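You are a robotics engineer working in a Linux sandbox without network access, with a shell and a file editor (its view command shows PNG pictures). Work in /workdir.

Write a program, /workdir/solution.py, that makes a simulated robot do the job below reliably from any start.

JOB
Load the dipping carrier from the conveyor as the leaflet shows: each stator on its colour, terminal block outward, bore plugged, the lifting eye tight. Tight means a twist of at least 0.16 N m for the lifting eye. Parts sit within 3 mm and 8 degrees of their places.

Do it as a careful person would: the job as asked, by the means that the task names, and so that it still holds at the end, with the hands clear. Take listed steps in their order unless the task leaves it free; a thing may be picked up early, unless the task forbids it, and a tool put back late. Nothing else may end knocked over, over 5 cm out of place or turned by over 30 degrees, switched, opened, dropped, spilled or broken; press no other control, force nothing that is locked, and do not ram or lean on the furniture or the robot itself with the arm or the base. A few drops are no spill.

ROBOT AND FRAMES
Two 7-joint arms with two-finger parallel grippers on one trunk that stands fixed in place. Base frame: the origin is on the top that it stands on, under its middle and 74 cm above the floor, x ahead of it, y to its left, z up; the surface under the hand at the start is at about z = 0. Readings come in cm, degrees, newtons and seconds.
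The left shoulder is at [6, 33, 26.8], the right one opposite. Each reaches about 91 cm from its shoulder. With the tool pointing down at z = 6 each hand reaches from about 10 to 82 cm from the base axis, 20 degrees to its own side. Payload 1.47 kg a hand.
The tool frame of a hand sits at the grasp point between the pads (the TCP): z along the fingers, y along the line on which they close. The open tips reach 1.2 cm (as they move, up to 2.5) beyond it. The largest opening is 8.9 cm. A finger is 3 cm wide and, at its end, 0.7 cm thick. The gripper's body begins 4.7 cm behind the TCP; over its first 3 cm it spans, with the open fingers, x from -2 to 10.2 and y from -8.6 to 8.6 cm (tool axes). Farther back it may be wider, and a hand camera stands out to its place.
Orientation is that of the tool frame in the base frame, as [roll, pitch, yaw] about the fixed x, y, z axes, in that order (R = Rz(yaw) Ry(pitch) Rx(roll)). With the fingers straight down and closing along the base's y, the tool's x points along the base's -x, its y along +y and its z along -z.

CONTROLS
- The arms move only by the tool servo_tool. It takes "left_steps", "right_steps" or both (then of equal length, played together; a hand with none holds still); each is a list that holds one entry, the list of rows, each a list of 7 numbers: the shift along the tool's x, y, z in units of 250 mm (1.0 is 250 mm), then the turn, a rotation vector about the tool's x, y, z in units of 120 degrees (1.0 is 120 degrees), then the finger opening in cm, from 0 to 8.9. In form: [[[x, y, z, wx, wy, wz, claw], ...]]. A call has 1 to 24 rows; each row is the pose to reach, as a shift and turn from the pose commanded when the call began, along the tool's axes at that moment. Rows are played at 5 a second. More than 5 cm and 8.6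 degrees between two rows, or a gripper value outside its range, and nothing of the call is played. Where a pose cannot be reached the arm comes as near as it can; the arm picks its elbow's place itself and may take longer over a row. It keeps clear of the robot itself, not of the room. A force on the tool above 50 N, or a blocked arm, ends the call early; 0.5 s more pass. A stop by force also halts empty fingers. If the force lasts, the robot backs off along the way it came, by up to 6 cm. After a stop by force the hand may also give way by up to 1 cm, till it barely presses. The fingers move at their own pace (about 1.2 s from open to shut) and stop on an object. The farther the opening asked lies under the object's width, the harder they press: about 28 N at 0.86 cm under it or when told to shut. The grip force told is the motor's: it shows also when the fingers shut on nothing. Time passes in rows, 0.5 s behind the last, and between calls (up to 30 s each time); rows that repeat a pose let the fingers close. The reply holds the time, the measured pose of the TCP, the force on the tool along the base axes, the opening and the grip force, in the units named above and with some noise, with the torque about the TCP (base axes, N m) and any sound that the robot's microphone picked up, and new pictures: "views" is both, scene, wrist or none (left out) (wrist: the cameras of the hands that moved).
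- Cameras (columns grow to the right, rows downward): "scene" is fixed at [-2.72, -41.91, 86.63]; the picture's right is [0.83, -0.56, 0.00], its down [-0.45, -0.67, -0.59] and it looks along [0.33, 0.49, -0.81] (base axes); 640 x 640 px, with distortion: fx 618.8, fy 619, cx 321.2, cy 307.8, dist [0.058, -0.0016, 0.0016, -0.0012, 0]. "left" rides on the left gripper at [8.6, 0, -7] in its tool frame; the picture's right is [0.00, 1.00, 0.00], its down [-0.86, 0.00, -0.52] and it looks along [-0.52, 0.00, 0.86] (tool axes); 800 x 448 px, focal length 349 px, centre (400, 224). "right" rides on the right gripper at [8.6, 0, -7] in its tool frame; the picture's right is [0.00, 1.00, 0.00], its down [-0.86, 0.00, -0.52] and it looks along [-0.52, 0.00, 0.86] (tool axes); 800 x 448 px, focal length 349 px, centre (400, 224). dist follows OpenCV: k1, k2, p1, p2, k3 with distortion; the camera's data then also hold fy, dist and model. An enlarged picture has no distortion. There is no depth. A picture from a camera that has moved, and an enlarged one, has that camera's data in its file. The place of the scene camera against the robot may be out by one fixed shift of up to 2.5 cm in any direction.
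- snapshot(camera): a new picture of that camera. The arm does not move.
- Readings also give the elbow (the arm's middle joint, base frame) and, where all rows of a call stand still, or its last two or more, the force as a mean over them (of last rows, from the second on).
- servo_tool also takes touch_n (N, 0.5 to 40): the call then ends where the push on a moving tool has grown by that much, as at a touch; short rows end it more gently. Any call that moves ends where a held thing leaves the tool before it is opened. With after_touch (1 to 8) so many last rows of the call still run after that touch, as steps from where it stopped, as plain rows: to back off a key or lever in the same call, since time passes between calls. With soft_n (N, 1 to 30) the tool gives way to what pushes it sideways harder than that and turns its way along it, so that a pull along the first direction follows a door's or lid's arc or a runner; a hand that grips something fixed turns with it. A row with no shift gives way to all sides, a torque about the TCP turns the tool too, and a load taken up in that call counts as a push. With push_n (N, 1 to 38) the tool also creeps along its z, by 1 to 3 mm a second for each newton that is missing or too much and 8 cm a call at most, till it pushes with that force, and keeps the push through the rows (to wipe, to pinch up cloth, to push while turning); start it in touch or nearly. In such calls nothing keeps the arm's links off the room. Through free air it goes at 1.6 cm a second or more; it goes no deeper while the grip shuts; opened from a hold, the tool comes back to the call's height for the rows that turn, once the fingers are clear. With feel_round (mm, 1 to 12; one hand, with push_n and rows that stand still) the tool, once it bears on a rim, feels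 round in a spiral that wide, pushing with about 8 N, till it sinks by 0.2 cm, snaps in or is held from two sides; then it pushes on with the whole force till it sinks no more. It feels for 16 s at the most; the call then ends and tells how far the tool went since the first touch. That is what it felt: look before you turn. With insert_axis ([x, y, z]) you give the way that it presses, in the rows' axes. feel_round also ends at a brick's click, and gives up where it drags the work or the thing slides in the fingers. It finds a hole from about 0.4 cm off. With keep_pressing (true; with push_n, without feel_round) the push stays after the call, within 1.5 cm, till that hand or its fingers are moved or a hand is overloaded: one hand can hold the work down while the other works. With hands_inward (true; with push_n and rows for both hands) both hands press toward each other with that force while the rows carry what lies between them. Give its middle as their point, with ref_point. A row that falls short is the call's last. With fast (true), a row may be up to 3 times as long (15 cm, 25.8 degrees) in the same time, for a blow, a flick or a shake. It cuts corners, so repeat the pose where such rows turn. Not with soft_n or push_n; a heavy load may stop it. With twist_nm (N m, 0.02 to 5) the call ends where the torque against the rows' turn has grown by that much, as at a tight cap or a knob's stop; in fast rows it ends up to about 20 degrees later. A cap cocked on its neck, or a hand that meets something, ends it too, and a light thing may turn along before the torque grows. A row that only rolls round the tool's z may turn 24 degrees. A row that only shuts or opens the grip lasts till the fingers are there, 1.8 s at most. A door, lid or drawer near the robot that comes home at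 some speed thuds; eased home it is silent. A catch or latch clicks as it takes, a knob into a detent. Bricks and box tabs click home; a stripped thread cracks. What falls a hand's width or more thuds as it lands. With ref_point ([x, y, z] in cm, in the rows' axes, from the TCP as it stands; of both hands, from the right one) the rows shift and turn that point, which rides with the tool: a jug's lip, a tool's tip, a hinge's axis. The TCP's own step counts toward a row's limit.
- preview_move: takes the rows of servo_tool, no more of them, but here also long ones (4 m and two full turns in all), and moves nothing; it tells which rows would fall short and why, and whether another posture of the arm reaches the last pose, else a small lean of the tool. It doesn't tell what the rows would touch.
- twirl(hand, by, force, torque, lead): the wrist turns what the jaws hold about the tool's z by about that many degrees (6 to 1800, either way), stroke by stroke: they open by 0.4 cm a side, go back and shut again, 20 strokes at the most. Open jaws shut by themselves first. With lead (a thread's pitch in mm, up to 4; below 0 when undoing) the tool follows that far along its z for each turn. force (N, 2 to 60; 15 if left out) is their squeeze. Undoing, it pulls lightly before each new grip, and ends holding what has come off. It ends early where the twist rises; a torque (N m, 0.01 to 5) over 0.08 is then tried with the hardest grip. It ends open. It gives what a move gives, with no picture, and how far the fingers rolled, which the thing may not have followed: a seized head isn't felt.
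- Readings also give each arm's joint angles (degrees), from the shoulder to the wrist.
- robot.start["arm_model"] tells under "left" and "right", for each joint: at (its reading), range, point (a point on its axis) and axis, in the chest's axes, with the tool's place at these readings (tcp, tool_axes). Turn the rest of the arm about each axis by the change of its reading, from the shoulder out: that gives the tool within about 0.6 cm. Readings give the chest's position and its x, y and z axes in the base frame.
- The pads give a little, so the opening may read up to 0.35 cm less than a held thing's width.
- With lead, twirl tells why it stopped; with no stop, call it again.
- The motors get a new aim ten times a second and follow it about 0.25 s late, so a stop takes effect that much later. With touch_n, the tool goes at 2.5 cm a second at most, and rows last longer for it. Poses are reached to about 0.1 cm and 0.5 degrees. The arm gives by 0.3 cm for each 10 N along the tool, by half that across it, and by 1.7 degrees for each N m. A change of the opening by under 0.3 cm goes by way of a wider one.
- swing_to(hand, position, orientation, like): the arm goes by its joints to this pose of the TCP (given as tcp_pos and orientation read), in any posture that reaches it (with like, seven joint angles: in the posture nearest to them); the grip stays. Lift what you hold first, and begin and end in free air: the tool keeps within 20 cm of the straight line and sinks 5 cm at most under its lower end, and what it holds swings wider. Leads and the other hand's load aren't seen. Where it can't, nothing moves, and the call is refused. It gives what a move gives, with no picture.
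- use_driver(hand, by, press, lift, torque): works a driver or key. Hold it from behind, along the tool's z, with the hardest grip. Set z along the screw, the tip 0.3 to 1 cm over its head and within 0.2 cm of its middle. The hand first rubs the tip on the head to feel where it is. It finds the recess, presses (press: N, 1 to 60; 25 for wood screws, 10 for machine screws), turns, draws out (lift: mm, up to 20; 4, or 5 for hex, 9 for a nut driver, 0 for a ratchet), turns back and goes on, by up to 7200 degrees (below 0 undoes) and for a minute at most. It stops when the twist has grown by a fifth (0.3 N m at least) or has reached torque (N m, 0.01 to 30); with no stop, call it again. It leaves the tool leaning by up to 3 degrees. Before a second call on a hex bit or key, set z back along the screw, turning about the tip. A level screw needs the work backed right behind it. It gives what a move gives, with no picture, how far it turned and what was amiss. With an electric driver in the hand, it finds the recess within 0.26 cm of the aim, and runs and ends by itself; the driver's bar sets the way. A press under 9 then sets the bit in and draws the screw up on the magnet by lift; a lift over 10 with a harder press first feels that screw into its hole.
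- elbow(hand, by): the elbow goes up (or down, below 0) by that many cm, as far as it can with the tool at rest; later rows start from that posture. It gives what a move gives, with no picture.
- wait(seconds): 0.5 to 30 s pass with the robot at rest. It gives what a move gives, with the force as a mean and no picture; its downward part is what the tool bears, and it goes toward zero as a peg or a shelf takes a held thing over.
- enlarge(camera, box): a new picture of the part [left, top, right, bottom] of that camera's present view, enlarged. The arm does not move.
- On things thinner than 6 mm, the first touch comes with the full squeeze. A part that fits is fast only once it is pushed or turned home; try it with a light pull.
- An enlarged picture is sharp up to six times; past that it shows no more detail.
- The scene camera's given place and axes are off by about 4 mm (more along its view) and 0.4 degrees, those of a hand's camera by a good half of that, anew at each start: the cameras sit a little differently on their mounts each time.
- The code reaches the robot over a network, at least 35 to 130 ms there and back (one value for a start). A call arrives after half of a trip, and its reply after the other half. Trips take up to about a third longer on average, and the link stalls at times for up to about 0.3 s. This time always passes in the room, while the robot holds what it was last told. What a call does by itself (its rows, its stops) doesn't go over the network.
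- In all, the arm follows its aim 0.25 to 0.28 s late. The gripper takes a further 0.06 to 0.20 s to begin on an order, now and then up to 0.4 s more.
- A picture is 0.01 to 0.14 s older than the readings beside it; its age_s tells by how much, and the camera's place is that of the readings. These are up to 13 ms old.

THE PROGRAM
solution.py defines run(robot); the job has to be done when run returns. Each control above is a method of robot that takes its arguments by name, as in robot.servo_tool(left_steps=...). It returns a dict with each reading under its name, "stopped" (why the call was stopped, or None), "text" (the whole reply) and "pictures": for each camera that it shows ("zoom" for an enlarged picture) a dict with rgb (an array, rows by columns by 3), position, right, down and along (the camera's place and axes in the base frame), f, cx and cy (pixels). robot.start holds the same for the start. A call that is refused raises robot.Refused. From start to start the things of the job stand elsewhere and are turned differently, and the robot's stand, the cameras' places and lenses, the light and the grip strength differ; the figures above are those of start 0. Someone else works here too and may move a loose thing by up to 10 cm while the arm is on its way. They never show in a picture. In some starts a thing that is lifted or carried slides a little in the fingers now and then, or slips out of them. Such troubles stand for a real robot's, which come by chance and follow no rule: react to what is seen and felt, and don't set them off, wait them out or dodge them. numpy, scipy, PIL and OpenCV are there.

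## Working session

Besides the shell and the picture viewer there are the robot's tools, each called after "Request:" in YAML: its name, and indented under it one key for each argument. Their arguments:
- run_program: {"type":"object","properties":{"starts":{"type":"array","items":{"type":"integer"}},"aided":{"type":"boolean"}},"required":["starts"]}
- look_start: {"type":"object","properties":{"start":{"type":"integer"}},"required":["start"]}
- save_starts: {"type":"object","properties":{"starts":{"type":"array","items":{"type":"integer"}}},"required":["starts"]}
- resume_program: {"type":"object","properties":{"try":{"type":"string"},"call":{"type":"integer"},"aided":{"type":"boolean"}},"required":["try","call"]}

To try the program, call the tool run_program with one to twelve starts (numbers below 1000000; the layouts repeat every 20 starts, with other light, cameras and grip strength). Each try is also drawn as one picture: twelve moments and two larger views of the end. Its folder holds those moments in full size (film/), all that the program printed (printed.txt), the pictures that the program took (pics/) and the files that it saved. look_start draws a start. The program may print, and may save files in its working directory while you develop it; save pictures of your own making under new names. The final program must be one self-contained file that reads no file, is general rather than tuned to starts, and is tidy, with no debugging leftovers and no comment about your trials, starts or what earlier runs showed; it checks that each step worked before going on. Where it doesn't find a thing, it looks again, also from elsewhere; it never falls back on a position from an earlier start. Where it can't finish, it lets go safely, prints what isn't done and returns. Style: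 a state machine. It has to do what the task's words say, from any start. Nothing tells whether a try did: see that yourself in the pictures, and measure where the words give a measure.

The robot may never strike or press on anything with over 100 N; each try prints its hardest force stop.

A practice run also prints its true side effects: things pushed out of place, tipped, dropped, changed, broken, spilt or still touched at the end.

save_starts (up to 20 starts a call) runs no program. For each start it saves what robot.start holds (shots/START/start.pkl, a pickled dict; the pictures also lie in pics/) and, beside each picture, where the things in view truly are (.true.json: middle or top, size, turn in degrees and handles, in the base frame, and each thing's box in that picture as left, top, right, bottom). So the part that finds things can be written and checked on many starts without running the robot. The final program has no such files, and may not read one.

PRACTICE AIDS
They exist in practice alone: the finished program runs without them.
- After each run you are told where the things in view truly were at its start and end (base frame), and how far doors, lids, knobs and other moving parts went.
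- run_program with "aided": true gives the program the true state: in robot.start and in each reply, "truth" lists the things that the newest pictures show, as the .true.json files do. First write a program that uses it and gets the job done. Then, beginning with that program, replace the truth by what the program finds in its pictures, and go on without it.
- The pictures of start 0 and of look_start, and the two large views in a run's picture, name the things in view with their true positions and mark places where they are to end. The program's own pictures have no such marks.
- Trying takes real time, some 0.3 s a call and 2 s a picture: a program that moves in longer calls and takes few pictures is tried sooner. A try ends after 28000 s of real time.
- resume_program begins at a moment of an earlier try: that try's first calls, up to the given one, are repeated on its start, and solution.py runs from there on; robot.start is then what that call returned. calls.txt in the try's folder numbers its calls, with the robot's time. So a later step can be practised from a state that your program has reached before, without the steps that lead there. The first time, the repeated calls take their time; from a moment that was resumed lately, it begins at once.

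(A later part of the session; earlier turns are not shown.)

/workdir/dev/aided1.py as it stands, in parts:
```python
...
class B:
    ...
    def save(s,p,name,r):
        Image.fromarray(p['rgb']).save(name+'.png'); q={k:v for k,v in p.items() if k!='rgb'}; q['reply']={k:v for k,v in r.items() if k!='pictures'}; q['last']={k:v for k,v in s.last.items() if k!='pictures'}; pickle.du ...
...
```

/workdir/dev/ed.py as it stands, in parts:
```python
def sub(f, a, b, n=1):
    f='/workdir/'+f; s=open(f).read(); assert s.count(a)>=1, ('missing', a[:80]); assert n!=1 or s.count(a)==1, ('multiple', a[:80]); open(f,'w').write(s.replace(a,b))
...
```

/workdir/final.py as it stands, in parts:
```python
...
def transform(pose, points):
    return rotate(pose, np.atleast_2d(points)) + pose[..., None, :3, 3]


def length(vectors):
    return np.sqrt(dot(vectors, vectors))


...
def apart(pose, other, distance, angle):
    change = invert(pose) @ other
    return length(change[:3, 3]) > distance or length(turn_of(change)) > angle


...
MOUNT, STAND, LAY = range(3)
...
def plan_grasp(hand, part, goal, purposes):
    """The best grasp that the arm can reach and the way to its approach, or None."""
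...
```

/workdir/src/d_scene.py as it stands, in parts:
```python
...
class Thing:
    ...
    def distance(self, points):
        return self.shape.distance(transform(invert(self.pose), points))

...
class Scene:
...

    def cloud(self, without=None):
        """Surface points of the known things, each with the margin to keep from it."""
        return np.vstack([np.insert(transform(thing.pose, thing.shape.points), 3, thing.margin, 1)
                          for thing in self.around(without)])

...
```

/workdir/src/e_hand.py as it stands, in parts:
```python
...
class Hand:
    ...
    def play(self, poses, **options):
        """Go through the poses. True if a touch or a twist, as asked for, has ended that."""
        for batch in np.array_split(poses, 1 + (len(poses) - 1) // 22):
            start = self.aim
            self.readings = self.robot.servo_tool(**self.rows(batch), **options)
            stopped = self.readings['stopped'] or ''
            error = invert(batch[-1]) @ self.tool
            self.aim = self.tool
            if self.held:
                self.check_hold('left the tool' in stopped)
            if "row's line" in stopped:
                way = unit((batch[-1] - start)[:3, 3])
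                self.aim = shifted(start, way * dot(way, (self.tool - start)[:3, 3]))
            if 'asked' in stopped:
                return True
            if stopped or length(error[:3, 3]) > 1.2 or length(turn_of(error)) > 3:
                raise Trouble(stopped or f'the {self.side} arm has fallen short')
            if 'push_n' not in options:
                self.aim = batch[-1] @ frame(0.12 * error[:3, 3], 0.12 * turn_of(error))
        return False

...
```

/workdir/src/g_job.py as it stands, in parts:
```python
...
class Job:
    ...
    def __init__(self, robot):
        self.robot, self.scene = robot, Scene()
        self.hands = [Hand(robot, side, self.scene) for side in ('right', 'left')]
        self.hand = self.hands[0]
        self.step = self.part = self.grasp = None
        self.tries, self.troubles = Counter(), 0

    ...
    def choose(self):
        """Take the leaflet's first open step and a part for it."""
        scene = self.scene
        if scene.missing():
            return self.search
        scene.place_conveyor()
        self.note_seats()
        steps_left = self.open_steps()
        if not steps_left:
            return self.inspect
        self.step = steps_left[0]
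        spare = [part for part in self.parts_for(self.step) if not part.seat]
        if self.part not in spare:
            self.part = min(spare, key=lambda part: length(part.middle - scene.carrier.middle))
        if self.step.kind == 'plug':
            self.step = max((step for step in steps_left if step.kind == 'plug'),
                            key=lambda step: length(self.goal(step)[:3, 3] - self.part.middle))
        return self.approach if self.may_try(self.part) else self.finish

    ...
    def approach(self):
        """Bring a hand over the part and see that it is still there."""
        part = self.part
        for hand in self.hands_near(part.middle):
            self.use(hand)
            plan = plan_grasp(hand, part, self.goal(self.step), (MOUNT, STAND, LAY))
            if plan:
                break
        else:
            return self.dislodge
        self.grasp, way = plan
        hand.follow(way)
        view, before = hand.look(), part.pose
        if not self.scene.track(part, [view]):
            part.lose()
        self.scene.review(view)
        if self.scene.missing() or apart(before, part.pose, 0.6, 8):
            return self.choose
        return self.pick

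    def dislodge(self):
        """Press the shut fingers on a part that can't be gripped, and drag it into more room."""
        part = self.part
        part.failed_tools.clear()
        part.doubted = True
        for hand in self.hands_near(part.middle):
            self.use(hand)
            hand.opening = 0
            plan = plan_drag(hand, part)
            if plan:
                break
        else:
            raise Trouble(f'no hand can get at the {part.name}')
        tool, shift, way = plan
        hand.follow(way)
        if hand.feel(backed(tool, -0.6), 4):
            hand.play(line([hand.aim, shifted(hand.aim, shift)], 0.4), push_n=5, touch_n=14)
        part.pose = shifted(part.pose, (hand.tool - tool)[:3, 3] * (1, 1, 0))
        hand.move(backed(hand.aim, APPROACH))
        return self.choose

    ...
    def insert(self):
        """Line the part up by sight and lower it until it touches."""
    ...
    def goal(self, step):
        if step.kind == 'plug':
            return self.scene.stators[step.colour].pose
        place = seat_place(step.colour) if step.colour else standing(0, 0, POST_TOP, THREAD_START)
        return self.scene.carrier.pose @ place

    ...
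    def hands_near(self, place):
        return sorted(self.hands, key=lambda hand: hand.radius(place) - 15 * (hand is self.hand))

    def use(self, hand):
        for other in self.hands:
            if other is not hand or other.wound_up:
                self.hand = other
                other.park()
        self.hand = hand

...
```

```bash
cd /workdir && head -70 runs/016_start1/log.txt | cut -c1-220; sed -n 570,600p runs/016_start1/calls.txt | cut -c1-260
```

```text
[0 t0 cpu1] APPROACH plug blue
[2 t1185 cpu6] DISLODGE plug blue
      stop: stopped in row 14 (left hand): the force on the tool changed by as much as was asked; the commanded pose now l [23.07, 9.93, 6.07] [-1.1, -0.1, 1.4]
dislodge: the left arm has fallen short
[7 t1205 cpu10] RECOVER plug blue
[10 t1209 cpu10] SEARCH plug blue
    LOSE plug (20.79,5.54,1.89) yaw -31.2 tilt 88.3 
      elbow [ 95. -44. -14. 146. -18.  78. -81.]
    view 1 left [14.96  7.42 26.56] yaw -170 lean 8 J [ 95 -44 -14 146 -18  78 -81]
    view 2 left [27.21  2.2  26.52] yaw -55 lean 8 J [ 69 -13 -12 123  -2  78   2]
    view 3 left [26.75 15.4  26.5 ] yaw 59 lean 8 J [ 42 -43  -6 147   4  75  96]
    ok plug (20.59,5.95,1.93) yaw -31.4 tilt 88.3 c0.95 e0.66 s1.3 | err [ 0.03 -0.02 -0.05] yaw 145.0 tilt 90
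    view 4 left [23.66 10.96 15.97] yaw 59 lean 8 J [ 47 -36  -1 161   9  53 100]
    view 5 left [23.9   7.08 15.93] yaw -55 lean 8 J [ 68 -19 -12 146  -4  60   4]
      elbow [ 80. -36. -15. 160. -20.  55. -91.]
    view 6 left [20.52  8.51 16.03] yaw -170 lean 8 J [ 80 -36 -15 160 -20  55 -91]
    ok plug (20.65,5.95,1.99) yaw -34.3 tilt 88.1 c0.90 e0.57 s1.7 | err [0.05 0.   0.01] yaw 145.0 tilt 90
[30 t1260 cpu34] APPROACH plug blue
[33 t1274 cpu40] DISLODGE plug blue
      stop: stopped in row 14 (left hand): the force on the tool changed by as much as was asked; the commanded pose now l [22.75, 9.39, 6.32] [0.7, -0.4, 0.2]
dislodge: the left arm has fallen short
[38 t1296 cpu44] RECOVER plug blue
[41 t1300 cpu44] SEARCH plug blue
    LOSE plug (20.65,5.95,1.99) yaw -33.5 tilt 88.1 | err [0.05 0.   0.01] yaw 145.0 tilt 90
    view 7 left [14.86  7.45 26.55] yaw -170 lean 8 J [ 90 -43  -9 146 -15  77 -84]
    view 8 left [27.07  2.4  26.68] yaw -56 lean 8 J [ 63 -14  -7 123  -2  78   1]
    view 9 left [26.58 15.57 26.45] yaw 59 lean 8 J [ 36 -43  -2 147   7  75  92]
    ok plug (20.70,6.30,1.94) yaw 139.7 tilt 88.1 c0.94 e0.65 s1.3 | err [ 0.09  0.02 -0.03] yaw 142.0 tilt 90
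    view 10 left [24.07 11.01 16.26] yaw 60 lean 8 J [ 40 -35   5 160  13  54  97]
    view 11 left [24.17  7.23 15.95] yaw -55 lean 8 J [ 61 -19  -6 146  -2  61   2]
    view 12 left [20.8   8.63 15.92] yaw -170 lean 8 J [ 81 -36 -17 160 -22  55 -90]
    ok plug (20.65,6.31,1.95) yaw -37.6 tilt 87.4 c0.92 e0.60 s1.7 | err [0.04 0.04 0.01] yaw 142.0 tilt 90
[59 t1346 cpu67] APPROACH plug blue
[62 t1360 cpu74] DISLODGE plug blue
      stop: stopped in row 14 (left hand): the force on the tool changed by as much as was asked; the commanded pose now l [23.05, 10.0, 6.21] [0.0, 0.1, 0.0]
dislodge: the left arm has fallen short
[67 t1382 cpu78] RECOVER plug blue
[70 t1386 cpu78] SEARCH plug blue
    LOSE plug (20.65,6.31,1.95) yaw -36.9 tilt 87.4 | err [0.04 0.04 0.02] yaw 142.0 tilt 90
    view 13 left [15.07  7.68 26.45] yaw -170 lean 8 J [ 91 -44 -11 147 -16  78 -83]
    view 14 left [27.41  2.46 26.49] yaw -55 lean 8 J [ 64 -13  -8 123  -2  78   2]
    view 15 left [26.74 15.88 26.54] yaw 60 lean 8 J [ 38 -43  -4 147   5  75  94]
    ok plug (20.72,6.38,1.93) yaw -37.6 tilt 88.0 c0.94 e0.66 s1.3 | err [ 0.07 -0.04 -0.04] yaw 141.0 tilt 90
    view 16 left [24.16 10.95 15.95] yaw 60 lean 8 J [ 42 -35   4 160  12  53  98]
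    view 17 left [24.26  7.37 15.96] yaw -54 lean 8 J [ 64 -19  -9 146  -3  61   3]
    view 18 left [20.76  8.82 15.98] yaw -170 lean 8 J [ 83 -37 -19 160 -24  56 -89]
    ok plug (20.73,6.38,1.90) yaw -36.5 tilt 87.1 c0.92 e0.58 s1.7 | err [ 0.04 -0.02 -0.02] yaw 141.0 tilt 90
[88 t1437 cpu105] APPROACH plug blue
[91 t1452 cpu112] DISLODGE plug blue
      stop: stopped in row 14 (left hand): the force on the tool changed by as much as was asked; the commanded pose now l [22.75, 9.49, 6.32] [1.2, 0.3, 1.9]
dislodge: the left arm has fallen short
[96 t1474 cpu116] RECOVER plug blue
[99 t1478 cpu116] SEARCH plug blue
    LOSE plug (20.73,6.38,1.90) yaw -37.3 tilt 87.1 | err [ 0.04 -0.02 -0.02] yaw 141.0 tilt 90
    view 19 left [15.22  7.69 26.4 ] yaw -170 lean 8 J [ 94 -44 -13 147 -17  78 -81]
    view 20 left [27.42  2.6  26.5 ] yaw -55 lean 8 J [ 67 -14 -11 123  -2  78   2]
    view 21 left [26.82 15.89 26.55] yaw 60 lean 8 J [ 40 -43  -6 147   4  75  96]
    ok plug (20.73,6.39,1.89) yaw -40.0 tilt 88.2 c0.95 e0.63 s1.2 | err [ 0.09 -0.04 -0.1 ] yaw 141.0 tilt 90
    view 22 left [24.04 11.15 15.87] yaw 60 lean 8 J [ 45 -35   0 161  10  53 100]
    view 23 left [24.32  7.39 15.92] yaw -55 lean 8 J [ 66 -19 -11 146  -4  60   3]
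      elbow [ 78. -36. -14. 160. -20.  55. -92.]
    view 24 left [20.8   8.71 15.9 ] yaw -169 lean 8 J [ 78 -36 -14 160 -20  55 -92]
    ok plug (20.78,6.39,1.93) yaw 138.6 tilt 87.3 c0.91 e0.57 s1.6 | err [ 0.1  -0.01  0.  ] yaw 141.0 tilt 90
[118 t1532 cpu145] APPROACH plug blue
[121 t1546 cpu151] DISLODGE plug blue
      stop: stopped in row 14 (left hand): the force on the tool changed by as much as was asked; the commanded pose now l [23.09, 10.09, 6.16] [-0.3, -0.7, 1.6]
dislodge: the left arm has fallen short
[125 t1564 cpu155] RECOVER plug blue
[128 t1569 cpu155] SEARCH plug blue
    LOSE plug (20.78,6.39,1.93) yaw -37.3 tilt 87.3 | err [ 0.09 -0.01  0.  ] yaw 141.0 tilt 90
570 1180.6 s preview_move
571 1185.0 s servo_tool
572 1190.4 s preview_move
573 1194.6 s servo_tool
574 1197.4 s servo_tool
575 1201.1 s servo_tool
576 1205.3 s servo_tool
577 1207.1 s servo_tool
578 1207.2 s preview_move
579 1209.4 s servo_tool
580 1209.5 s preview_move
581 1214.2 s servo_tool
582 1215.4 s elbow
583 1215.5 s snapshot
584 1215.7 s preview_move
585 1220.1 s servo_tool
586 1220.2 s snapshot
587 1220.4 s preview_move
588 1224.8 s servo_tool
589 1224.9 s snapshot
590 1247.4 s preview_move
591 1249.6 s servo_tool
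592 1249.8 s snapshot
593 1250.0 s preview_move
594 1254.4 s servo_tool
595 1254.5 s snapshot
596 1254.7 s preview_move
597 1259.1 s servo_tool
598 1260.1 s elbow
599 1260.2 s snapshot
600 1265.7 s preview_move
```

View /workdir/runs/016_start1/film.png

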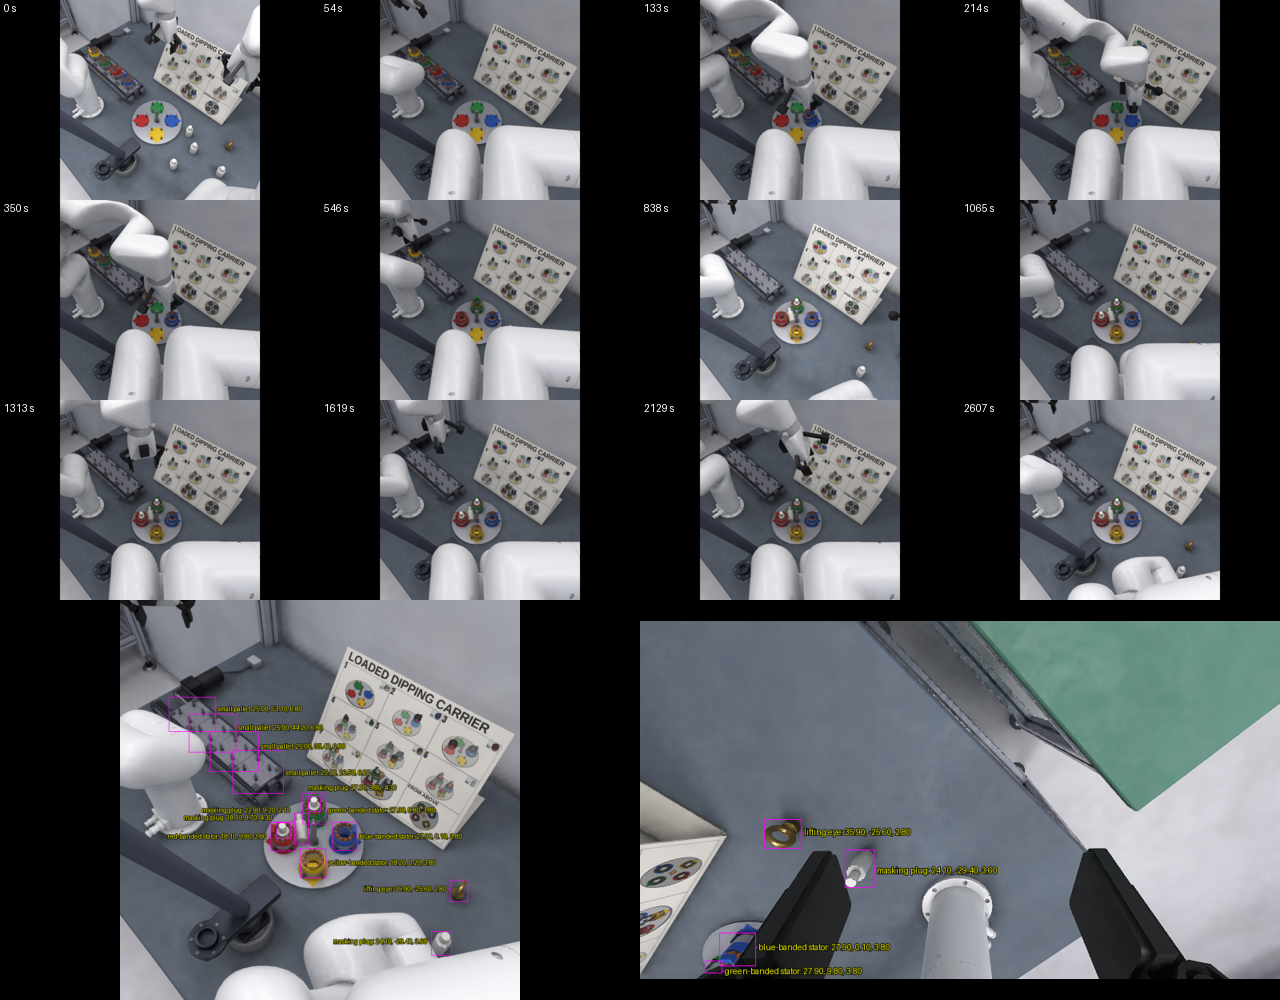

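```bash
cd /workdir && cat dev/mont.py | head -20; python3 -c "
from PIL import Image
ims=[Image.open(f'runs/016_start1/v{n:03d}.png') for n in (4,5,6,16)]
W=Image.new('RGB',(1600,896))
for i,m in enumerate(ims): W.paste(m,((i%2)*800,(i//2)*448))
W.save('/tmp/m.png')"; cat src/b_models.py
```

```text
import sys
from PIL import Image
out,cols,scale=sys.argv[1],int(sys.argv[2]),float(sys.argv[3])
ims=[Image.open(f).convert('RGB') for f in sys.argv[4:]]
ims=[i.resize((int(i.width*scale),int(i.height*scale)),Image.LANCZOS) for i in ims]
w=max(i.width for i in ims);h=max(i.height for i in ims)
W=Image.new('RGB',(w*cols,h*((len(ims)+cols-1)//cols)))
for k,i in enumerate(ims): W.paste(i,((k%cols)*w,(k//cols)*h))
W.save('/workdir/pics/'+out+'.png'); print(W.size)
# ---------------------------------------------------------------- shapes
# A solid gives its signed distance, points on its surface, and its outline as wires:
# rows of (point, direction, radius), where radius 0 is a sharp edge and any other
# radius one flank of a round bar.

UP = np.array([0.0, 0.0, 1.0])


def wire(points, directions, radius=0.0):
    rows = np.column_stack([points, np.broadcast_to(directions, points.shape)])
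    flanks = (radius, -radius) if radius else (0.0,)
    return np.vstack([np.column_stack([rows, np.full(len(rows), r)]) for r in flanks])


def round_about(radius, spacing):
    return toward(steps(0, 360, min(90, np.degrees(spacing / radius))))


class Solid:
    def __init__(self, colour=None, place=np.eye(4), outlined=True):
        self.colour, self.place, self.outlined = colour, place, outlined
        self.inverse = invert(place)


class Tube(Solid):
    def __init__(self, radius, low, high, bore=0.0, **looks):
        super().__init__(**looks)
        self.radius, self.low, self.high, self.bore = radius, low, high, bore

    def distance(self, points):
        r, z = np.hypot(points[..., 0], points[..., 1]), points[..., 2]
        side = np.maximum(r - self.radius, self.bore - r) if self.bore else r - self.radius
        return np.maximum(side, np.maximum(self.low - z, z - self.high))

    def surface(self, spacing):
        rings = [(self.radius, z) for z in steps(self.low, self.high, spacing)]
        rings += [(r, z) for r in steps(self.bore, self.radius, spacing)
                  for z in (self.low, self.high)]
        return np.vstack([r * round_about(r, spacing) + z * UP for r, z in rings])

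    def outline(self, spacing):
        out = round_about(self.radius, spacing)
        rims = [wire(self.radius * out + z * UP, np.cross(UP, out)) for z in (self.low, self.high)]
        if self.high - self.low < 1.0:
            return rims[1]
        axis = steps(self.low, self.high, spacing)[:, None] * UP
        return np.vstack(rims + [wire(axis, UP, self.radius)])


class Ring(Solid):
    def __init__(self, radius, thickness, **looks):
        super().__init__(**looks)
        self.radius, self.half = radius, thickness / 2

    def distance(self, points):
        r = np.hypot(points[..., 0], points[..., 1])
        return np.hypot(r - self.radius, points[..., 2]) - self.half

    def surface(self, spacing):
        out = round_about(self.radius, spacing)
        return np.vstack([(self.radius + r) * out + z * UP
                          for r, z, _ in self.half * toward(steps(0, 360, 60))])

    def outline(self, spacing):
        out = round_about(self.radius, spacing)
        return wire(self.radius * out, np.cross(UP, out), self.half)


class Box(Solid):
    def __init__(self, corner, opposite, **looks):
        super().__init__(**looks)
        self.low, self.high = np.minimum(corner, opposite), np.maximum(corner, opposite)

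    def distance(self, points):
        beyond = np.maximum(self.low - points, points - self.high)
        return length(np.maximum(beyond, 0)) + np.minimum(beyond.max(-1), 0)

    def lattice(self, spacing, filled):
        return grid(*[steps(low, high, spacing) if axis in filled else (low, high)
                      for axis, (low, high) in enumerate(zip(self.low, self.high))])

    def surface(self, spacing):
        return np.vstack([self.lattice(spacing, face) for face in ((0, 1), (0, 2), (1, 2))])

    def outline(self, spacing):
        return np.vstack([wire(self.lattice(spacing, [k]), np.eye(3)[k]) for k in range(3)])


class Shape:
    """Solids that make up one thing. Its origin is under its middle when it stands."""
    RAY = np.cumsum(np.linspace(0.12, 0.6, 22))
    SIDES = unit(np.random.default_rng(0).normal(size=(160, 3)))

    def __init__(self, solids, spacing):
        self.solids, self.spacing, self.shown = solids, spacing, {}
        wires = [(s.place, s.outline(0.7 * spacing)) for s in solids if s.outlined]
        wires = np.vstack([np.column_stack([transform(place, w[:, :3]), rotate(place, w[:, 3:6]),
                                            w[:, 6]]) for place, w in wires])
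        self.wires = wires[(wires[:, 6] != 0) | (self.distance(wires[:, :3]) > -0.02)]
        patches = [transform(s.place, s.surface(spacing)) for s in solids]
        patches = [points[self.distance(points) > -0.02] for points in patches]
        self.points = np.vstack(patches + [self.wires[self.wires[:, 6] == 0, :3]])
        painted = [(point, s.colour) for s, patch in zip(solids, patches) if s.colour
                   for point in patch]
        self.spots = np.reshape([point for point, _ in painted], (-1, 3))
        self.colours = np.array([COLOURS.index(colour) for _, colour in painted], int)
        self.size = np.ptp(self.points, axis=0)
        self.middle = self.points.min(0) + self.size / 2
        self.reach = length(self.points - self.middle).max()

    def distance(self, points):
        return np.min([s.distance(transform(s.inverse, points)) for s in self.solids], 0)

    def contour(self, eye):
        """The outline's points as seen from `eye` (one place or a stack of them)."""
        centre, along, radius = self.wires[:, :3], self.wires[:, 3:6], self.wires[:, 6:]
        sight = eye[..., None, :] - centre
        sight = sight - along * dot(sight, along)[..., None]
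        near = radius ** 2 / np.maximum(dot(sight, sight)[..., None], radius ** 2 + 1e-9)
        return centre + near * sight + radius * np.sqrt(1 - near) * unit(np.cross(along, sight))

    def exposed(self, points, eye):
        rays = points[:, None] + unit(eye - points)[:, None] * self.RAY[:, None]
        return self.distance(rays).min(1) > -0.02

    def exposure(self, eyes):
        """Which outline points and which coloured spots show, roughly, to each of the eyes."""
        sides = ((eyes - self.middle) @ self.SIDES.T).argmax(1)
        for side in set(sides) - set(self.shown):
            eye = self.middle + (15 + 2 * self.reach) * self.SIDES[side]
            self.shown[side] = self.exposed(np.vstack([self.contour(eye), self.spots]), eye)
        return np.hsplit(np.array([self.shown[side] for side in sides]), [len(self.wires)])

    def gap(self, pose, cloud):
        """Least distance, up to 3 cm, from the table and a cloud of (x, y, z, margin) rows."""
        points = transform(invert(pose), cloud[:, :3])
        near = (abs(points - self.middle) < self.size / 2 + 3).all(1)
        table = transform(pose, self.points)[:, 2].min()
        return (self.distance(points[near]) - cloud[near, 3]).min(initial=min(table, 3.0))


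COLOURS = [*SEATS, 'copper', 'brass', 'white']


def seat_place(colour):
    return frame(SEAT_RADIUS * toward(SEATS[colour]) + PLATE_TOP * UP, (0, 0, SEATS[colour]))


def pins(place):
    return [Tube(0.28, 0, PIN_HEIGHT, place=place @ frame(3.04 * toward(angle)), outlined=False)
            for angle in (45, 135, 225, 315)]


def stator_shape(colour):
    """A stator with its terminal block toward x."""
    return Shape([Tube(2.68, 1.0, 4.05, bore=1.52),
                  Tube(2.71, 2.6, 4.1, bore=2.3, colour=colour),
                  Ring(2.03, 0.75, colour='copper', place=frame((0, 0, 4.58))),
                  Ring(2.03, 0.75, colour='copper', place=frame((0, 0, 0.46))),
                  Box((1.68, -1.0, 5.0), (2.55, 1.0, 6.07), colour=colour)], 0.7)


def plug_shape():
    return Shape([Tube(1.45, 0, 4.95, colour='white'), Tube(0.8, 4.95, 7.15, colour='white')], 0.55)


def eye_shape():
    """The lifting eye with its ring in the plane of x and z."""
    return Shape([Tube(1.3, 0, 1.35, colour='brass'),
                  Ring(1.7, 0.92, colour='brass', place=frame((0, 0, 3.36), (90, 0, 0)))], 0.5)


def carrier_shape():
    solids = [Tube(11.45, 0, PLATE_TOP - 0.01), Tube(0.69, 1.0, POST_TOP),
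              Tube(0.4, POST_TOP, STUD_TOP, outlined=False)]
    for colour in SEATS:
        solids += [Tube(3.33, -0.1, 0, colour=colour, place=seat_place(colour))]
        solids += pins(seat_place(colour))
    return Shape(solids, 1.0)


def leaflet_shape():
    """The leaning card and its prop; the origin is the middle of its front edge."""
    return Shape([Box((0, -21, -0.1), (30, 21, 0), colour='white', place=frame(turn=(0, -62, 0))),
                  Box((13, -21, 0), (19, 21, 21), outlined=False)], 2.0)


def conveyor_shape():
    """The conveyor along x with its pallets and motor; the origin is under the first pallet."""
    last = PALLET_PITCH * (len(SEATS) - 1)
    solids = [Box((-7.4, -4.9, 0), (last + 14.5, 4.9, 5.2)),
              Box((-4.8, -4.6, 5.2), (last + 4.8, 4.6, PALLET_TOP)),
              Box((last + 9.5, -20, 0), (last + 15.5, -4.9, 6.5))]
    for x in np.linspace(0, last, len(SEATS)):
        solids += pins(frame((x, 0, PALLET_TOP)))
    return Shape(solids, 0.9)


def trunk_shape():
    """The robot's own fixed parts: the mast, and the arms' feet and columns."""
    solids = [Tube(5.5, 0, 6), Tube(4, 6, 11), Box((-13, -3.2, 11), (5.5, 3.2, 15)),
              Box((-6, -2, 15), (0, 2, 60))]
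    for x, y in SHOULDERS.values():
        place = frame((x, y, 0))
        solids += [Tube(6.4, 0, 1, place=place), Tube(4.6, 1, 32, place=place)]
    return Shape(solids, 1.2)


def tip_reach(opening):
    """How far the finger tips stand beyond the TCP."""
    return np.sqrt(5.2 ** 2 - (opening / 2 - 1) ** 2) - 2.68


@lru_cache(maxsize=None)
def gripper_shape(opening):
    tip = tip_reach(opening)
    solids = [Box((-2.1, -4.2, -8), (2.1, 4.2, -4.7)), Box((-3.4, -5.0, -16), (3.4, 5.0, -8)),
              Box((-5.7, -2, -12.5), (-3, 2, -8.7)), Box((7.3, -1.4, -10.4), (10.8, 1.4, -6.9)),
              Box((3, -0.7, -14), (8, 0.7, -9.5)), Box((-4.8, -4.8, -29), (4.8, 4.8, -16))]
    for side in (-1, 1):
        y = side * opening / 2
        solids += [Box((-1.55, y, tip - 4.2), (1.55, y + 0.7 * side, tip)),
                   Box((-1.3, y, tip - 4.5), (1.3, y + 1.4 * side, tip - 1.4)),
                   Box((-1.9, y, tip - 6.5), (1.9, y + 2.0 * side, tip - 4.2)),
                   Box((-1.9, y, -9), (1.9, y + 4.2 * side, tip - 5.4))]
    return Shape(solids, 1.5)




# Wherever the arm's wrist can be; it stands off to one side of the tool's axis.
WRIST = Shape([Ring(7.6, 11.5, place=frame(-24.7 * UP))], 2.0)
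```

View /tmp/m.png

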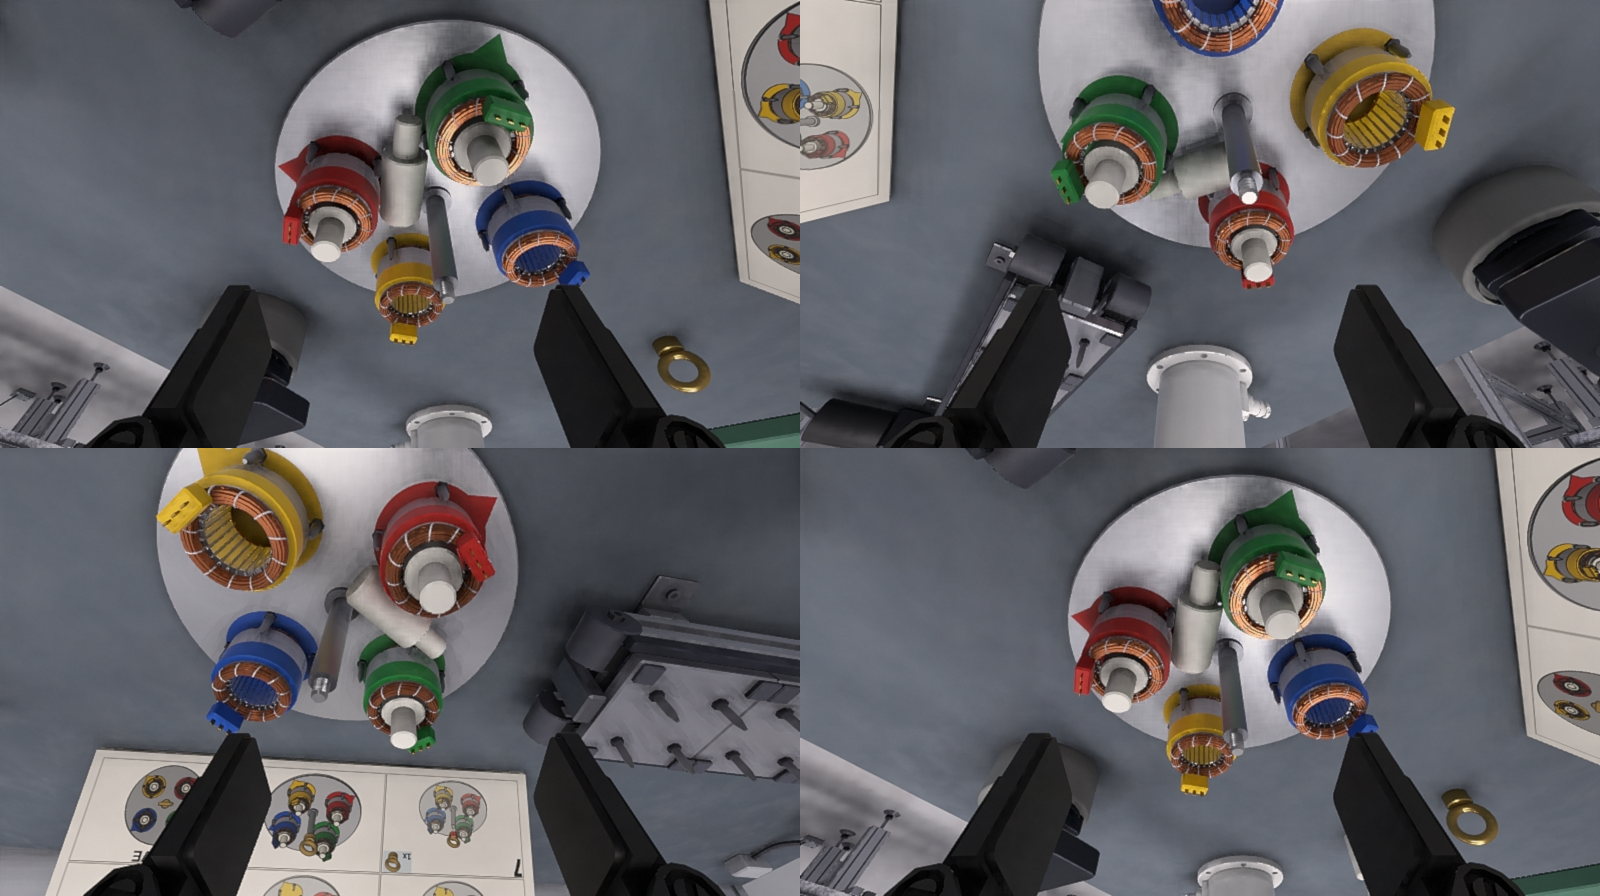

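```bash
cd /workdir && cat dev/ed.py && python3 - <<'E'
import sys; sys.path.insert(0,'dev')
from ed import *
g='src/g_job.py'
sub(g,"self.step = self.part = self.grasp = None","self.step = self.part = self.grasp = self.boxed_in = None")
sub(g,"""        if self.part not in spare:
            self.part = min(""","""        if self.boxed_in and not self.boxed_in.seat:
            self.part = self.boxed_in
        elif self.part not in spare:
            self.part = min(""")
sub(g,"""        part = self.part
        for hand in self.hands_near(part.middle):
            self.use(hand)
            plan = plan_grasp(hand, part, self.goal(self.step), (MOUNT, STAND, LAY))
            if plan:
                break
        else:
            return self.dislodge
""","""        part = self.part
        purposes = (STAND, LAY) if self.boxed_in else (MOUNT, STAND, LAY)
        for hand in self.hands_near(part.middle):
            self.use(hand)
            plan = plan_grasp(hand, part, self.goal(self.step), purposes)
            if plan:
                break
        else:
            return self.make_room
""")
sub(g,"""        if self.boxed_in and not self.boxed_in.seat:
""","""        if self.boxed_in:
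""")
sub(g,"""    def dislodge(self):
        \"\"\"Press the shut fingers on a part that can't be gripped, and drag it into more room.\"\"\"
        part = self.part
        part.failed_tools.clear()
        part.doubted = True
""","""    def make_room(self):
        \"\"\"Have the nearest part set aside from one that the fingers can't get to.\"\"\"
        part = self.boxed_in = self.boxed_in or self.part
        neighbour = self.scene.neighbour(part)
        self.part.failed_tools.clear()
        if self.part is not part or not neighbour:
            return self.dislodge
        self.part = neighbour
        return self.approach

    def dislodge(self):
        \"\"\"Press the shut fingers on the boxed-in part, and drag it into more room.\"\"\"
        part, self.boxed_in = self.boxed_in, None
        part.doubted = True
""")
sub(g,"""        part.failed_tools.clear()
        return self.carry if grasp""","""        part.failed_tools.clear()
        part.seat = None
        if part is self.boxed_in:
            self.boxed_in = None
        return self.carry if grasp""")
d='src/d_scene.py'
sub(d,"""    def cloud(self, without=None):""","""    def neighbour(self, part):
        \"\"\"The part that comes closest to this one, or the plug in it; None if none is near.\"\"\"
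        points = transform(part.pose, part.shape.points)
        others = [other for other in self.parts if other is not part]
        nearest = min(others, key=lambda other: other.distance(points).min())
        if nearest.distance(points).min() > 3:
            return None
        inside = [plug for plug in self.plugs if not apart(plug.pose, nearest.pose, 1, 180)]
        return next((plug for plug in inside if plug is not part), nearest)

    def cloud(self, without=None):""")
e='src/e_hand.py'
sub(e,"""            if stopped or length(error[:3, 3]) > 1.2 or""","""            if 'push_n' in options:
                error[2, 3] = 0
            if stopped or length(error[:3, 3]) > 1.2 or""")
E
./build.sh dev/x_res.py dev/wrap.py
```

```text
def sub(f, a, b, n=1):
    f='/workdir/'+f; s=open(f).read(); assert s.count(a)>=1, ('missing', a[:80]); assert n!=1 or s.count(a)==1, ('multiple', a[:80]); open(f,'w').write(s.replace(a,b))
def between(f, a, z, b):
    f='/workdir/'+f; s=open(f).read(); assert s.count(a)==1,(s.count(a),a); i=s.index(a); j=s.index(z,i+len(a)) if z else len(s); open(f,'w').write(s[:i]+b+s[j:])
1728 lines
```

Request:
resume_program:
  try: "015_start1"
  call: 569
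  aided: true

```text
start 1: the program ran to its end; ended at 2807 s after 787 calls; force stops 0; side effects: none; picture: runs/017_start1/film.png
truly, at the start (base frame, cm): blue-banded stator middle [25.0, 26.5, 9.4], turned 90.0 degrees; red-banded stator middle [25.0, 35.4, 9.4], turned -90.0 degrees; green-banded stator middle [25.0, 44.2, 9.4], turned 0.0 degrees; yellow-banded stator middle [25.0, 53.1, 9.4], turned -180.0 degrees; masking plug middle [23.9, -16.0, 3.6], turned 150.0 degrees; masking plug middle [28.4, -9.7, 3.6], turned -179.0 degrees; masking plug middle [24.1, -29.4, 3.6], turned -5.0 degrees; masking plug middle [13.1, -14.7, 3.6], turned 53.0 degrees; lifting eye middle [35.9, -25.6, 2.8], turned -174.0 degrees; leaflet middle [50.7, 4.5, 13.3], turned -86.0 degrees; small pallet middle [25.0, 26.5, 6.8], turned -90.0 degrees; small pallet middle [25.0, 35.4, 6.8], turned -90.0 degrees; dipping carrier middle [23.0, 5.0, 5.0], turned -90.0 degrees; small pallet middle [25.0, 44.2, 6.8], turned -90.0 degrees; small pallet middle [25.0, 53.1, 6.8], turned -90.0 degrees
truly, at the end (base frame, cm): blue-banded stator middle [27.9, 0.1, 3.8], turned -45.0 degrees; red-banded stator middle [18.3, 9.7, 3.8], turned 135.0 degrees; green-banded stator middle [27.8, 9.7, 3.8], turned 45.0 degrees; yellow-banded stator middle [18.1, 0.1, 3.8], turned -135.0 degrees; masking plug middle [27.9, 0.1, 4.3], turned -72.0 degrees; masking plug middle [18.3, 9.7, 4.3], turned -73.0 degrees; masking plug middle [27.7, 9.7, 4.3], turned 72.0 degrees; masking plug middle [18.1, 0.1, 4.3], turned -79.0 degrees; lifting eye middle [23.0, 5.0, 11.6], turned -67.0 degrees; small pallet middle [25.0, 53.1, 6.8], turned -90.0 degrees; small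 pallet middle [25.0, 44.2, 6.8], turned -90.0 degrees; small pallet middle [25.0, 35.4, 6.8], turned -90.0 degrees; small pallet middle [25.0, 26.5, 6.8], turned -90.0 degrees
set_aside: the green stator has left the fingers
The green stator has slid in the fingers.
carry: the plug has left the fingers
The plug has slid in the fingers.
The carrier is loaded.
```

```bash
cd /workdir && grep -E '^\[|^[a-zT]|grasp|LOSE|NO ' runs/017_start1/log.txt | cut -c1-170
```

```text
[0 t0 cpu1] APPROACH plug blue
[2 t1186 cpu7] APPROACH plug blue
[5 t1196 cpu11] PICK plug blue
    grasp left purpose 1 cost 0.80 width 1.6 open 3.5 pitch -0 lean 0 wrist 77
[9 t1204 cpu11] SET_ASIDE plug blue
[24 t1230 cpu13] APPROACH plug blue
[27 t1241 cpu18] APPROACH green stator blue
[30 t1250 cpu20] PICK green stator blue
    grasp left purpose 1 cost 0.52 width 5.4 open 7.3 pitch -0 lean 0 wrist 73
[34 t1258 cpu20] SET_ASIDE green stator blue
    LOSE green stator (26.68,8.45,11.93) yaw 32.0 tilt 0.1 | err [-1.12 -1.46 11.21] yaw 43.0 tilt 0
set_aside: the green stator has left the fingers
[42 t1263 cpu22] RECOVER green stator blue
[45 t1266 cpu22] SEARCH green stator blue
    LOSE green stator None 
[64 t1294 cpu27] APPROACH plug blue
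[66 t1304 cpu32] APPROACH green stator blue
[69 t1313 cpu35] PICK green stator blue
    grasp left purpose 1 cost 0.50 width 5.4 open 7.3 pitch 0 lean 0 wrist 84
[73 t1321 cpu35] SET_ASIDE green stator blue
[98 t1365 cpu40] APPROACH plug green
[100 t1372 cpu45] APPROACH plug green
[103 t1386 cpu48] PICK plug green
    grasp left purpose 1 cost 0.52 width 1.6 open 3.5 pitch 0 lean 0 wrist 18
[107 t1394 cpu49] SET_ASIDE plug green
[122 t1421 cpu51] APPROACH plug green
[125 t1432 cpu55] APPROACH red stator green
[129 t1442 cpu57] PICK red stator green
    grasp left purpose 1 cost 0.01 width 5.4 open 7.3 pitch 0 lean 0 wrist 18
[133 t1450 cpu57] SET_ASIDE red stator green
[148 t1475 cpu61] APPROACH plug red
[151 t1487 cpu64] DISLODGE plug red
[157 t1508 cpu67] SEARCH plug red
    LOSE plug (22.15,12.43,1.89) yaw -31.2 tilt 88.3 | err [ 1.33  6.87 -0.1 ] yaw 148.0 tilt 90
[175 t1544 cpu78] APPROACH red stator red
[179 t1552 cpu78] PICK red stator red
    grasp left purpose 0 cost 0.05 width 5.4 open 7.3 pitch 0 lean 0 wrist 33
[183 t1560 cpu78] CARRY red stator red
[186 t1567 cpu79] INSERT red stator red
[193 t1577 cpu79] VERIFY red stator red
[194 t1577 cpu80] APPROACH green stator green
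[200 t1593 cpu80] PICK green stator green
    grasp right purpose 0 cost 1.12 width 5.4 open 7.3 pitch 0 lean 0 wrist 147
[204 t1601 cpu80] CARRY green stator green
[207 t1610 cpu81] INSERT green stator green
The green stator has slid in the fingers.
[214 t1620 cpu82] VERIFY green stator green
[215 t1620 cpu82] APPROACH plug red
[218 t1626 cpu83] PICK plug red
    grasp right purpose 0 cost 0.10 width 1.6 open 3.5 pitch -10 lean 10 wrist 1
[222 t1633 cpu83] CARRY plug red
[225 t1640 cpu83] INSERT plug red
[232 t1652 cpu84] VERIFY plug red
[233 t1652 cpu84] APPROACH plug yellow
[239 t1666 cpu85] PICK plug yellow
    grasp left purpose 0 cost 0.37 width 1.6 open 3.5 pitch -0 lean 0 wrist -7
[243 t1674 cpu86] CARRY plug yellow
    LOSE plug (32.54,21.58,10.63) yaw 16.9 tilt 0.3 | err [ 9.72 12.39 12.11] yaw 144.0 tilt 90
carry: the plug has left the fingers
[245 t1677 cpu86] RECOVER plug yellow
[248 t1680 cpu86] SEARCH plug yellow
    LOSE plug None 
[266 t1711 cpu92] APPROACH plug yellow
[269 t1718 cpu95] PICK plug yellow
    grasp left purpose 2 cost 1.16 width 1.6 open 3.5 pitch 90 lean 0 wrist -70
[273 t1726 cpu95] SET_ASIDE plug yellow
[292 t1769 cpu98] APPROACH plug green
[296 t1779 cpu98] PICK plug green
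    grasp right purpose 1 cost 4.83 width 2.9 open 4.8 pitch 60 lean 33 wrist 72
[300 t1787 cpu98] SET_ASIDE plug green
[320 t1825 cpu101] APPROACH plug green
[323 t1832 cpu102] PICK plug green
    grasp right purpose 0 cost 0.00 width 1.6 open 3.5 pitch 0 lean 0 wrist -6
[327 t1840 cpu102] CARRY plug green
[330 t1847 cpu102] INSERT plug green
[337 t1859 cpu103] VERIFY plug green
[338 t1859 cpu103] APPROACH plug yellow
    NO plug (41.64,41.09,0.00) yaw -59.5 tilt 0.0 c0.00 e0.03 s1.0 | err [  0.14 -10.4   -0.02] yaw -1.0 tilt 0
    LOSE plug (45.06,40.40,0.00) yaw -59.5 tilt 0.0 | err [  3.56 -11.1   -0.02] yaw -1.0 tilt 0
[344 t1872 cpu104] SEARCH plug yellow
    LOSE plug None 
[411 t2048 cpu216] APPROACH plug blue
[413 t2059 cpu223] APPROACH plug blue
[416 t2070 cpu226] PICK plug blue
    grasp left purpose 1 cost 0.52 width 1.6 open 3.5 pitch 0 lean 0 wrist 18
[420 t2078 cpu226] SET_ASIDE plug blue
[438 t2115 cpu228] APPROACH plug blue
[440 t2122 cpu234] APPROACH red stator blue
[443 t2136 cpu237] PICK red stator blue
    grasp left purpose 1 cost 0.20 width 5.4 open 7.3 pitch 0 lean 0 wrist 19
[447 t2144 cpu237] SET_ASIDE red stator blue
[463 t2172 cpu240] APPROACH plug red
[466 t2184 cpu245] APPROACH plug red
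[470 t2196 cpu248] PICK plug red
    grasp left purpose 1 cost 0.78 width 1.6 open 3.5 pitch 0 lean 0 wrist -72
[474 t2204 cpu248] SET_ASIDE plug red
[488 t2228 cpu250] APPROACH plug red
[490 t2236 cpu255] APPROACH green stator red
[493 t2245 cpu258] PICK green stator red
    grasp left purpose 1 cost 0.57 width 5.4 open 7.3 pitch -20 lean 20 wrist 17
[497 t2253 cpu258] SET_ASIDE green stator red
[512 t2278 cpu261] APPROACH plug red
[515 t2288 cpu265] PICK plug red
    grasp left purpose 2 cost 1.16 width 1.6 open 3.5 pitch -90 lean 1 wrist -79
[519 t2296 cpu265] SET_ASIDE plug red
[534 t2325 cpu267] APPROACH red stator red
[537 t2332 cpu268] PICK red stator red
    grasp left purpose 0 cost 0.04 width 5.4 open 7.3 pitch 0 lean 0 wrist 27
[541 t2340 cpu268] CARRY red stator red
[544 t2346 cpu268] INSERT red stator red
[551 t2357 cpu269] VERIFY red stator red
[552 t2357 cpu269] APPROACH green stator green
[555 t2365 cpu273] PICK green stator green
    grasp left purpose 1 cost 0.17 width 5.4 open 7.3 pitch -10 lean 10 wrist 42
[559 t2373 cpu273] SET_ASIDE green stator green
[573 t2395 cpu276] APPROACH green stator green
[577 t2406 cpu276] PICK green stator green
    grasp left purpose 0 cost 0.63 width 5.4 open 7.3 pitch 0 lean 0 wrist 87
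[581 t2414 cpu276] CARRY green stator green
[583 t2419 cpu276] INSERT green stator green
[590 t2429 cpu277] VERIFY green stator green
[591 t2429 cpu277] APPROACH plug yellow
[594 t2435 cpu278] PICK plug yellow
    grasp left purpose 0 cost 0.00 width 1.6 open 3.5 pitch 0 lean 0 wrist 4
[598 t2443 cpu278] CARRY plug yellow
[601 t2449 cpu279] INSERT plug yellow
The plug has slid in the fingers.
[608 t2461 cpu279] VERIFY plug yellow
[609 t2461 cpu279] APPROACH plug green
[616 t2478 cpu281] PICK plug green
    grasp right purpose 0 cost 0.10 width 1.6 open 3.5 pitch -10 lean 10 wrist 2
[620 t2485 cpu281] CARRY plug green
[622 t2490 cpu281] INSERT plug green
[629 t2503 cpu281] VERIFY plug green
[630 t2503 cpu282] APPROACH plug blue
[636 t2515 cpu283] PICK plug blue
    grasp left purpose 0 cost 0.00 width 1.6 open 3.5 pitch 0 lean 0 wrist -3
[640 t2523 cpu283] CARRY plug blue
[643 t2530 cpu283] INSERT plug blue
[650 t2542 cpu284] VERIFY plug blue
[651 t2542 cpu284] APPROACH plug red
[654 t2548 cpu284] PICK plug red
    grasp left purpose 1 cost 3.35 width 2.9 open 4.8 pitch -50 lean 41 wrist 0
[658 t2556 cpu284] SET_ASIDE plug red
[673 t2582 cpu286] APPROACH plug red
[676 t2590 cpu287] PICK plug red
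    grasp left purpose 0 cost 0.00 width 1.6 open 3.5 pitch -0 lean 0 wrist 0
[680 t2597 cpu287] CARRY plug red
[684 t2606 cpu288] INSERT plug red
[691 t2618 cpu288] VERIFY plug red
[692 t2618 cpu289] APPROACH lifting eye None
[698 t2631 cpu289] PICK lifting eye None
    grasp right purpose 0 cost 0.00 width 0.9 open 2.8 pitch 0 lean 0 wrist -7
[702 t2639 cpu289] CARRY lifting eye None
[704 t2644 cpu289] INSERT lifting eye None
[709 t2650 cpu290] START_THREAD lifting eye None
[712 t2657 cpu290] RUN_DOWN lifting eye None
[753 t2755 cpu290] TIGHTEN lifting eye None
[776 t2785 cpu290] INSPECT lifting eye None
[785 t2798 cpu294] FINISH lifting eye None
The carrier is loaded.
```

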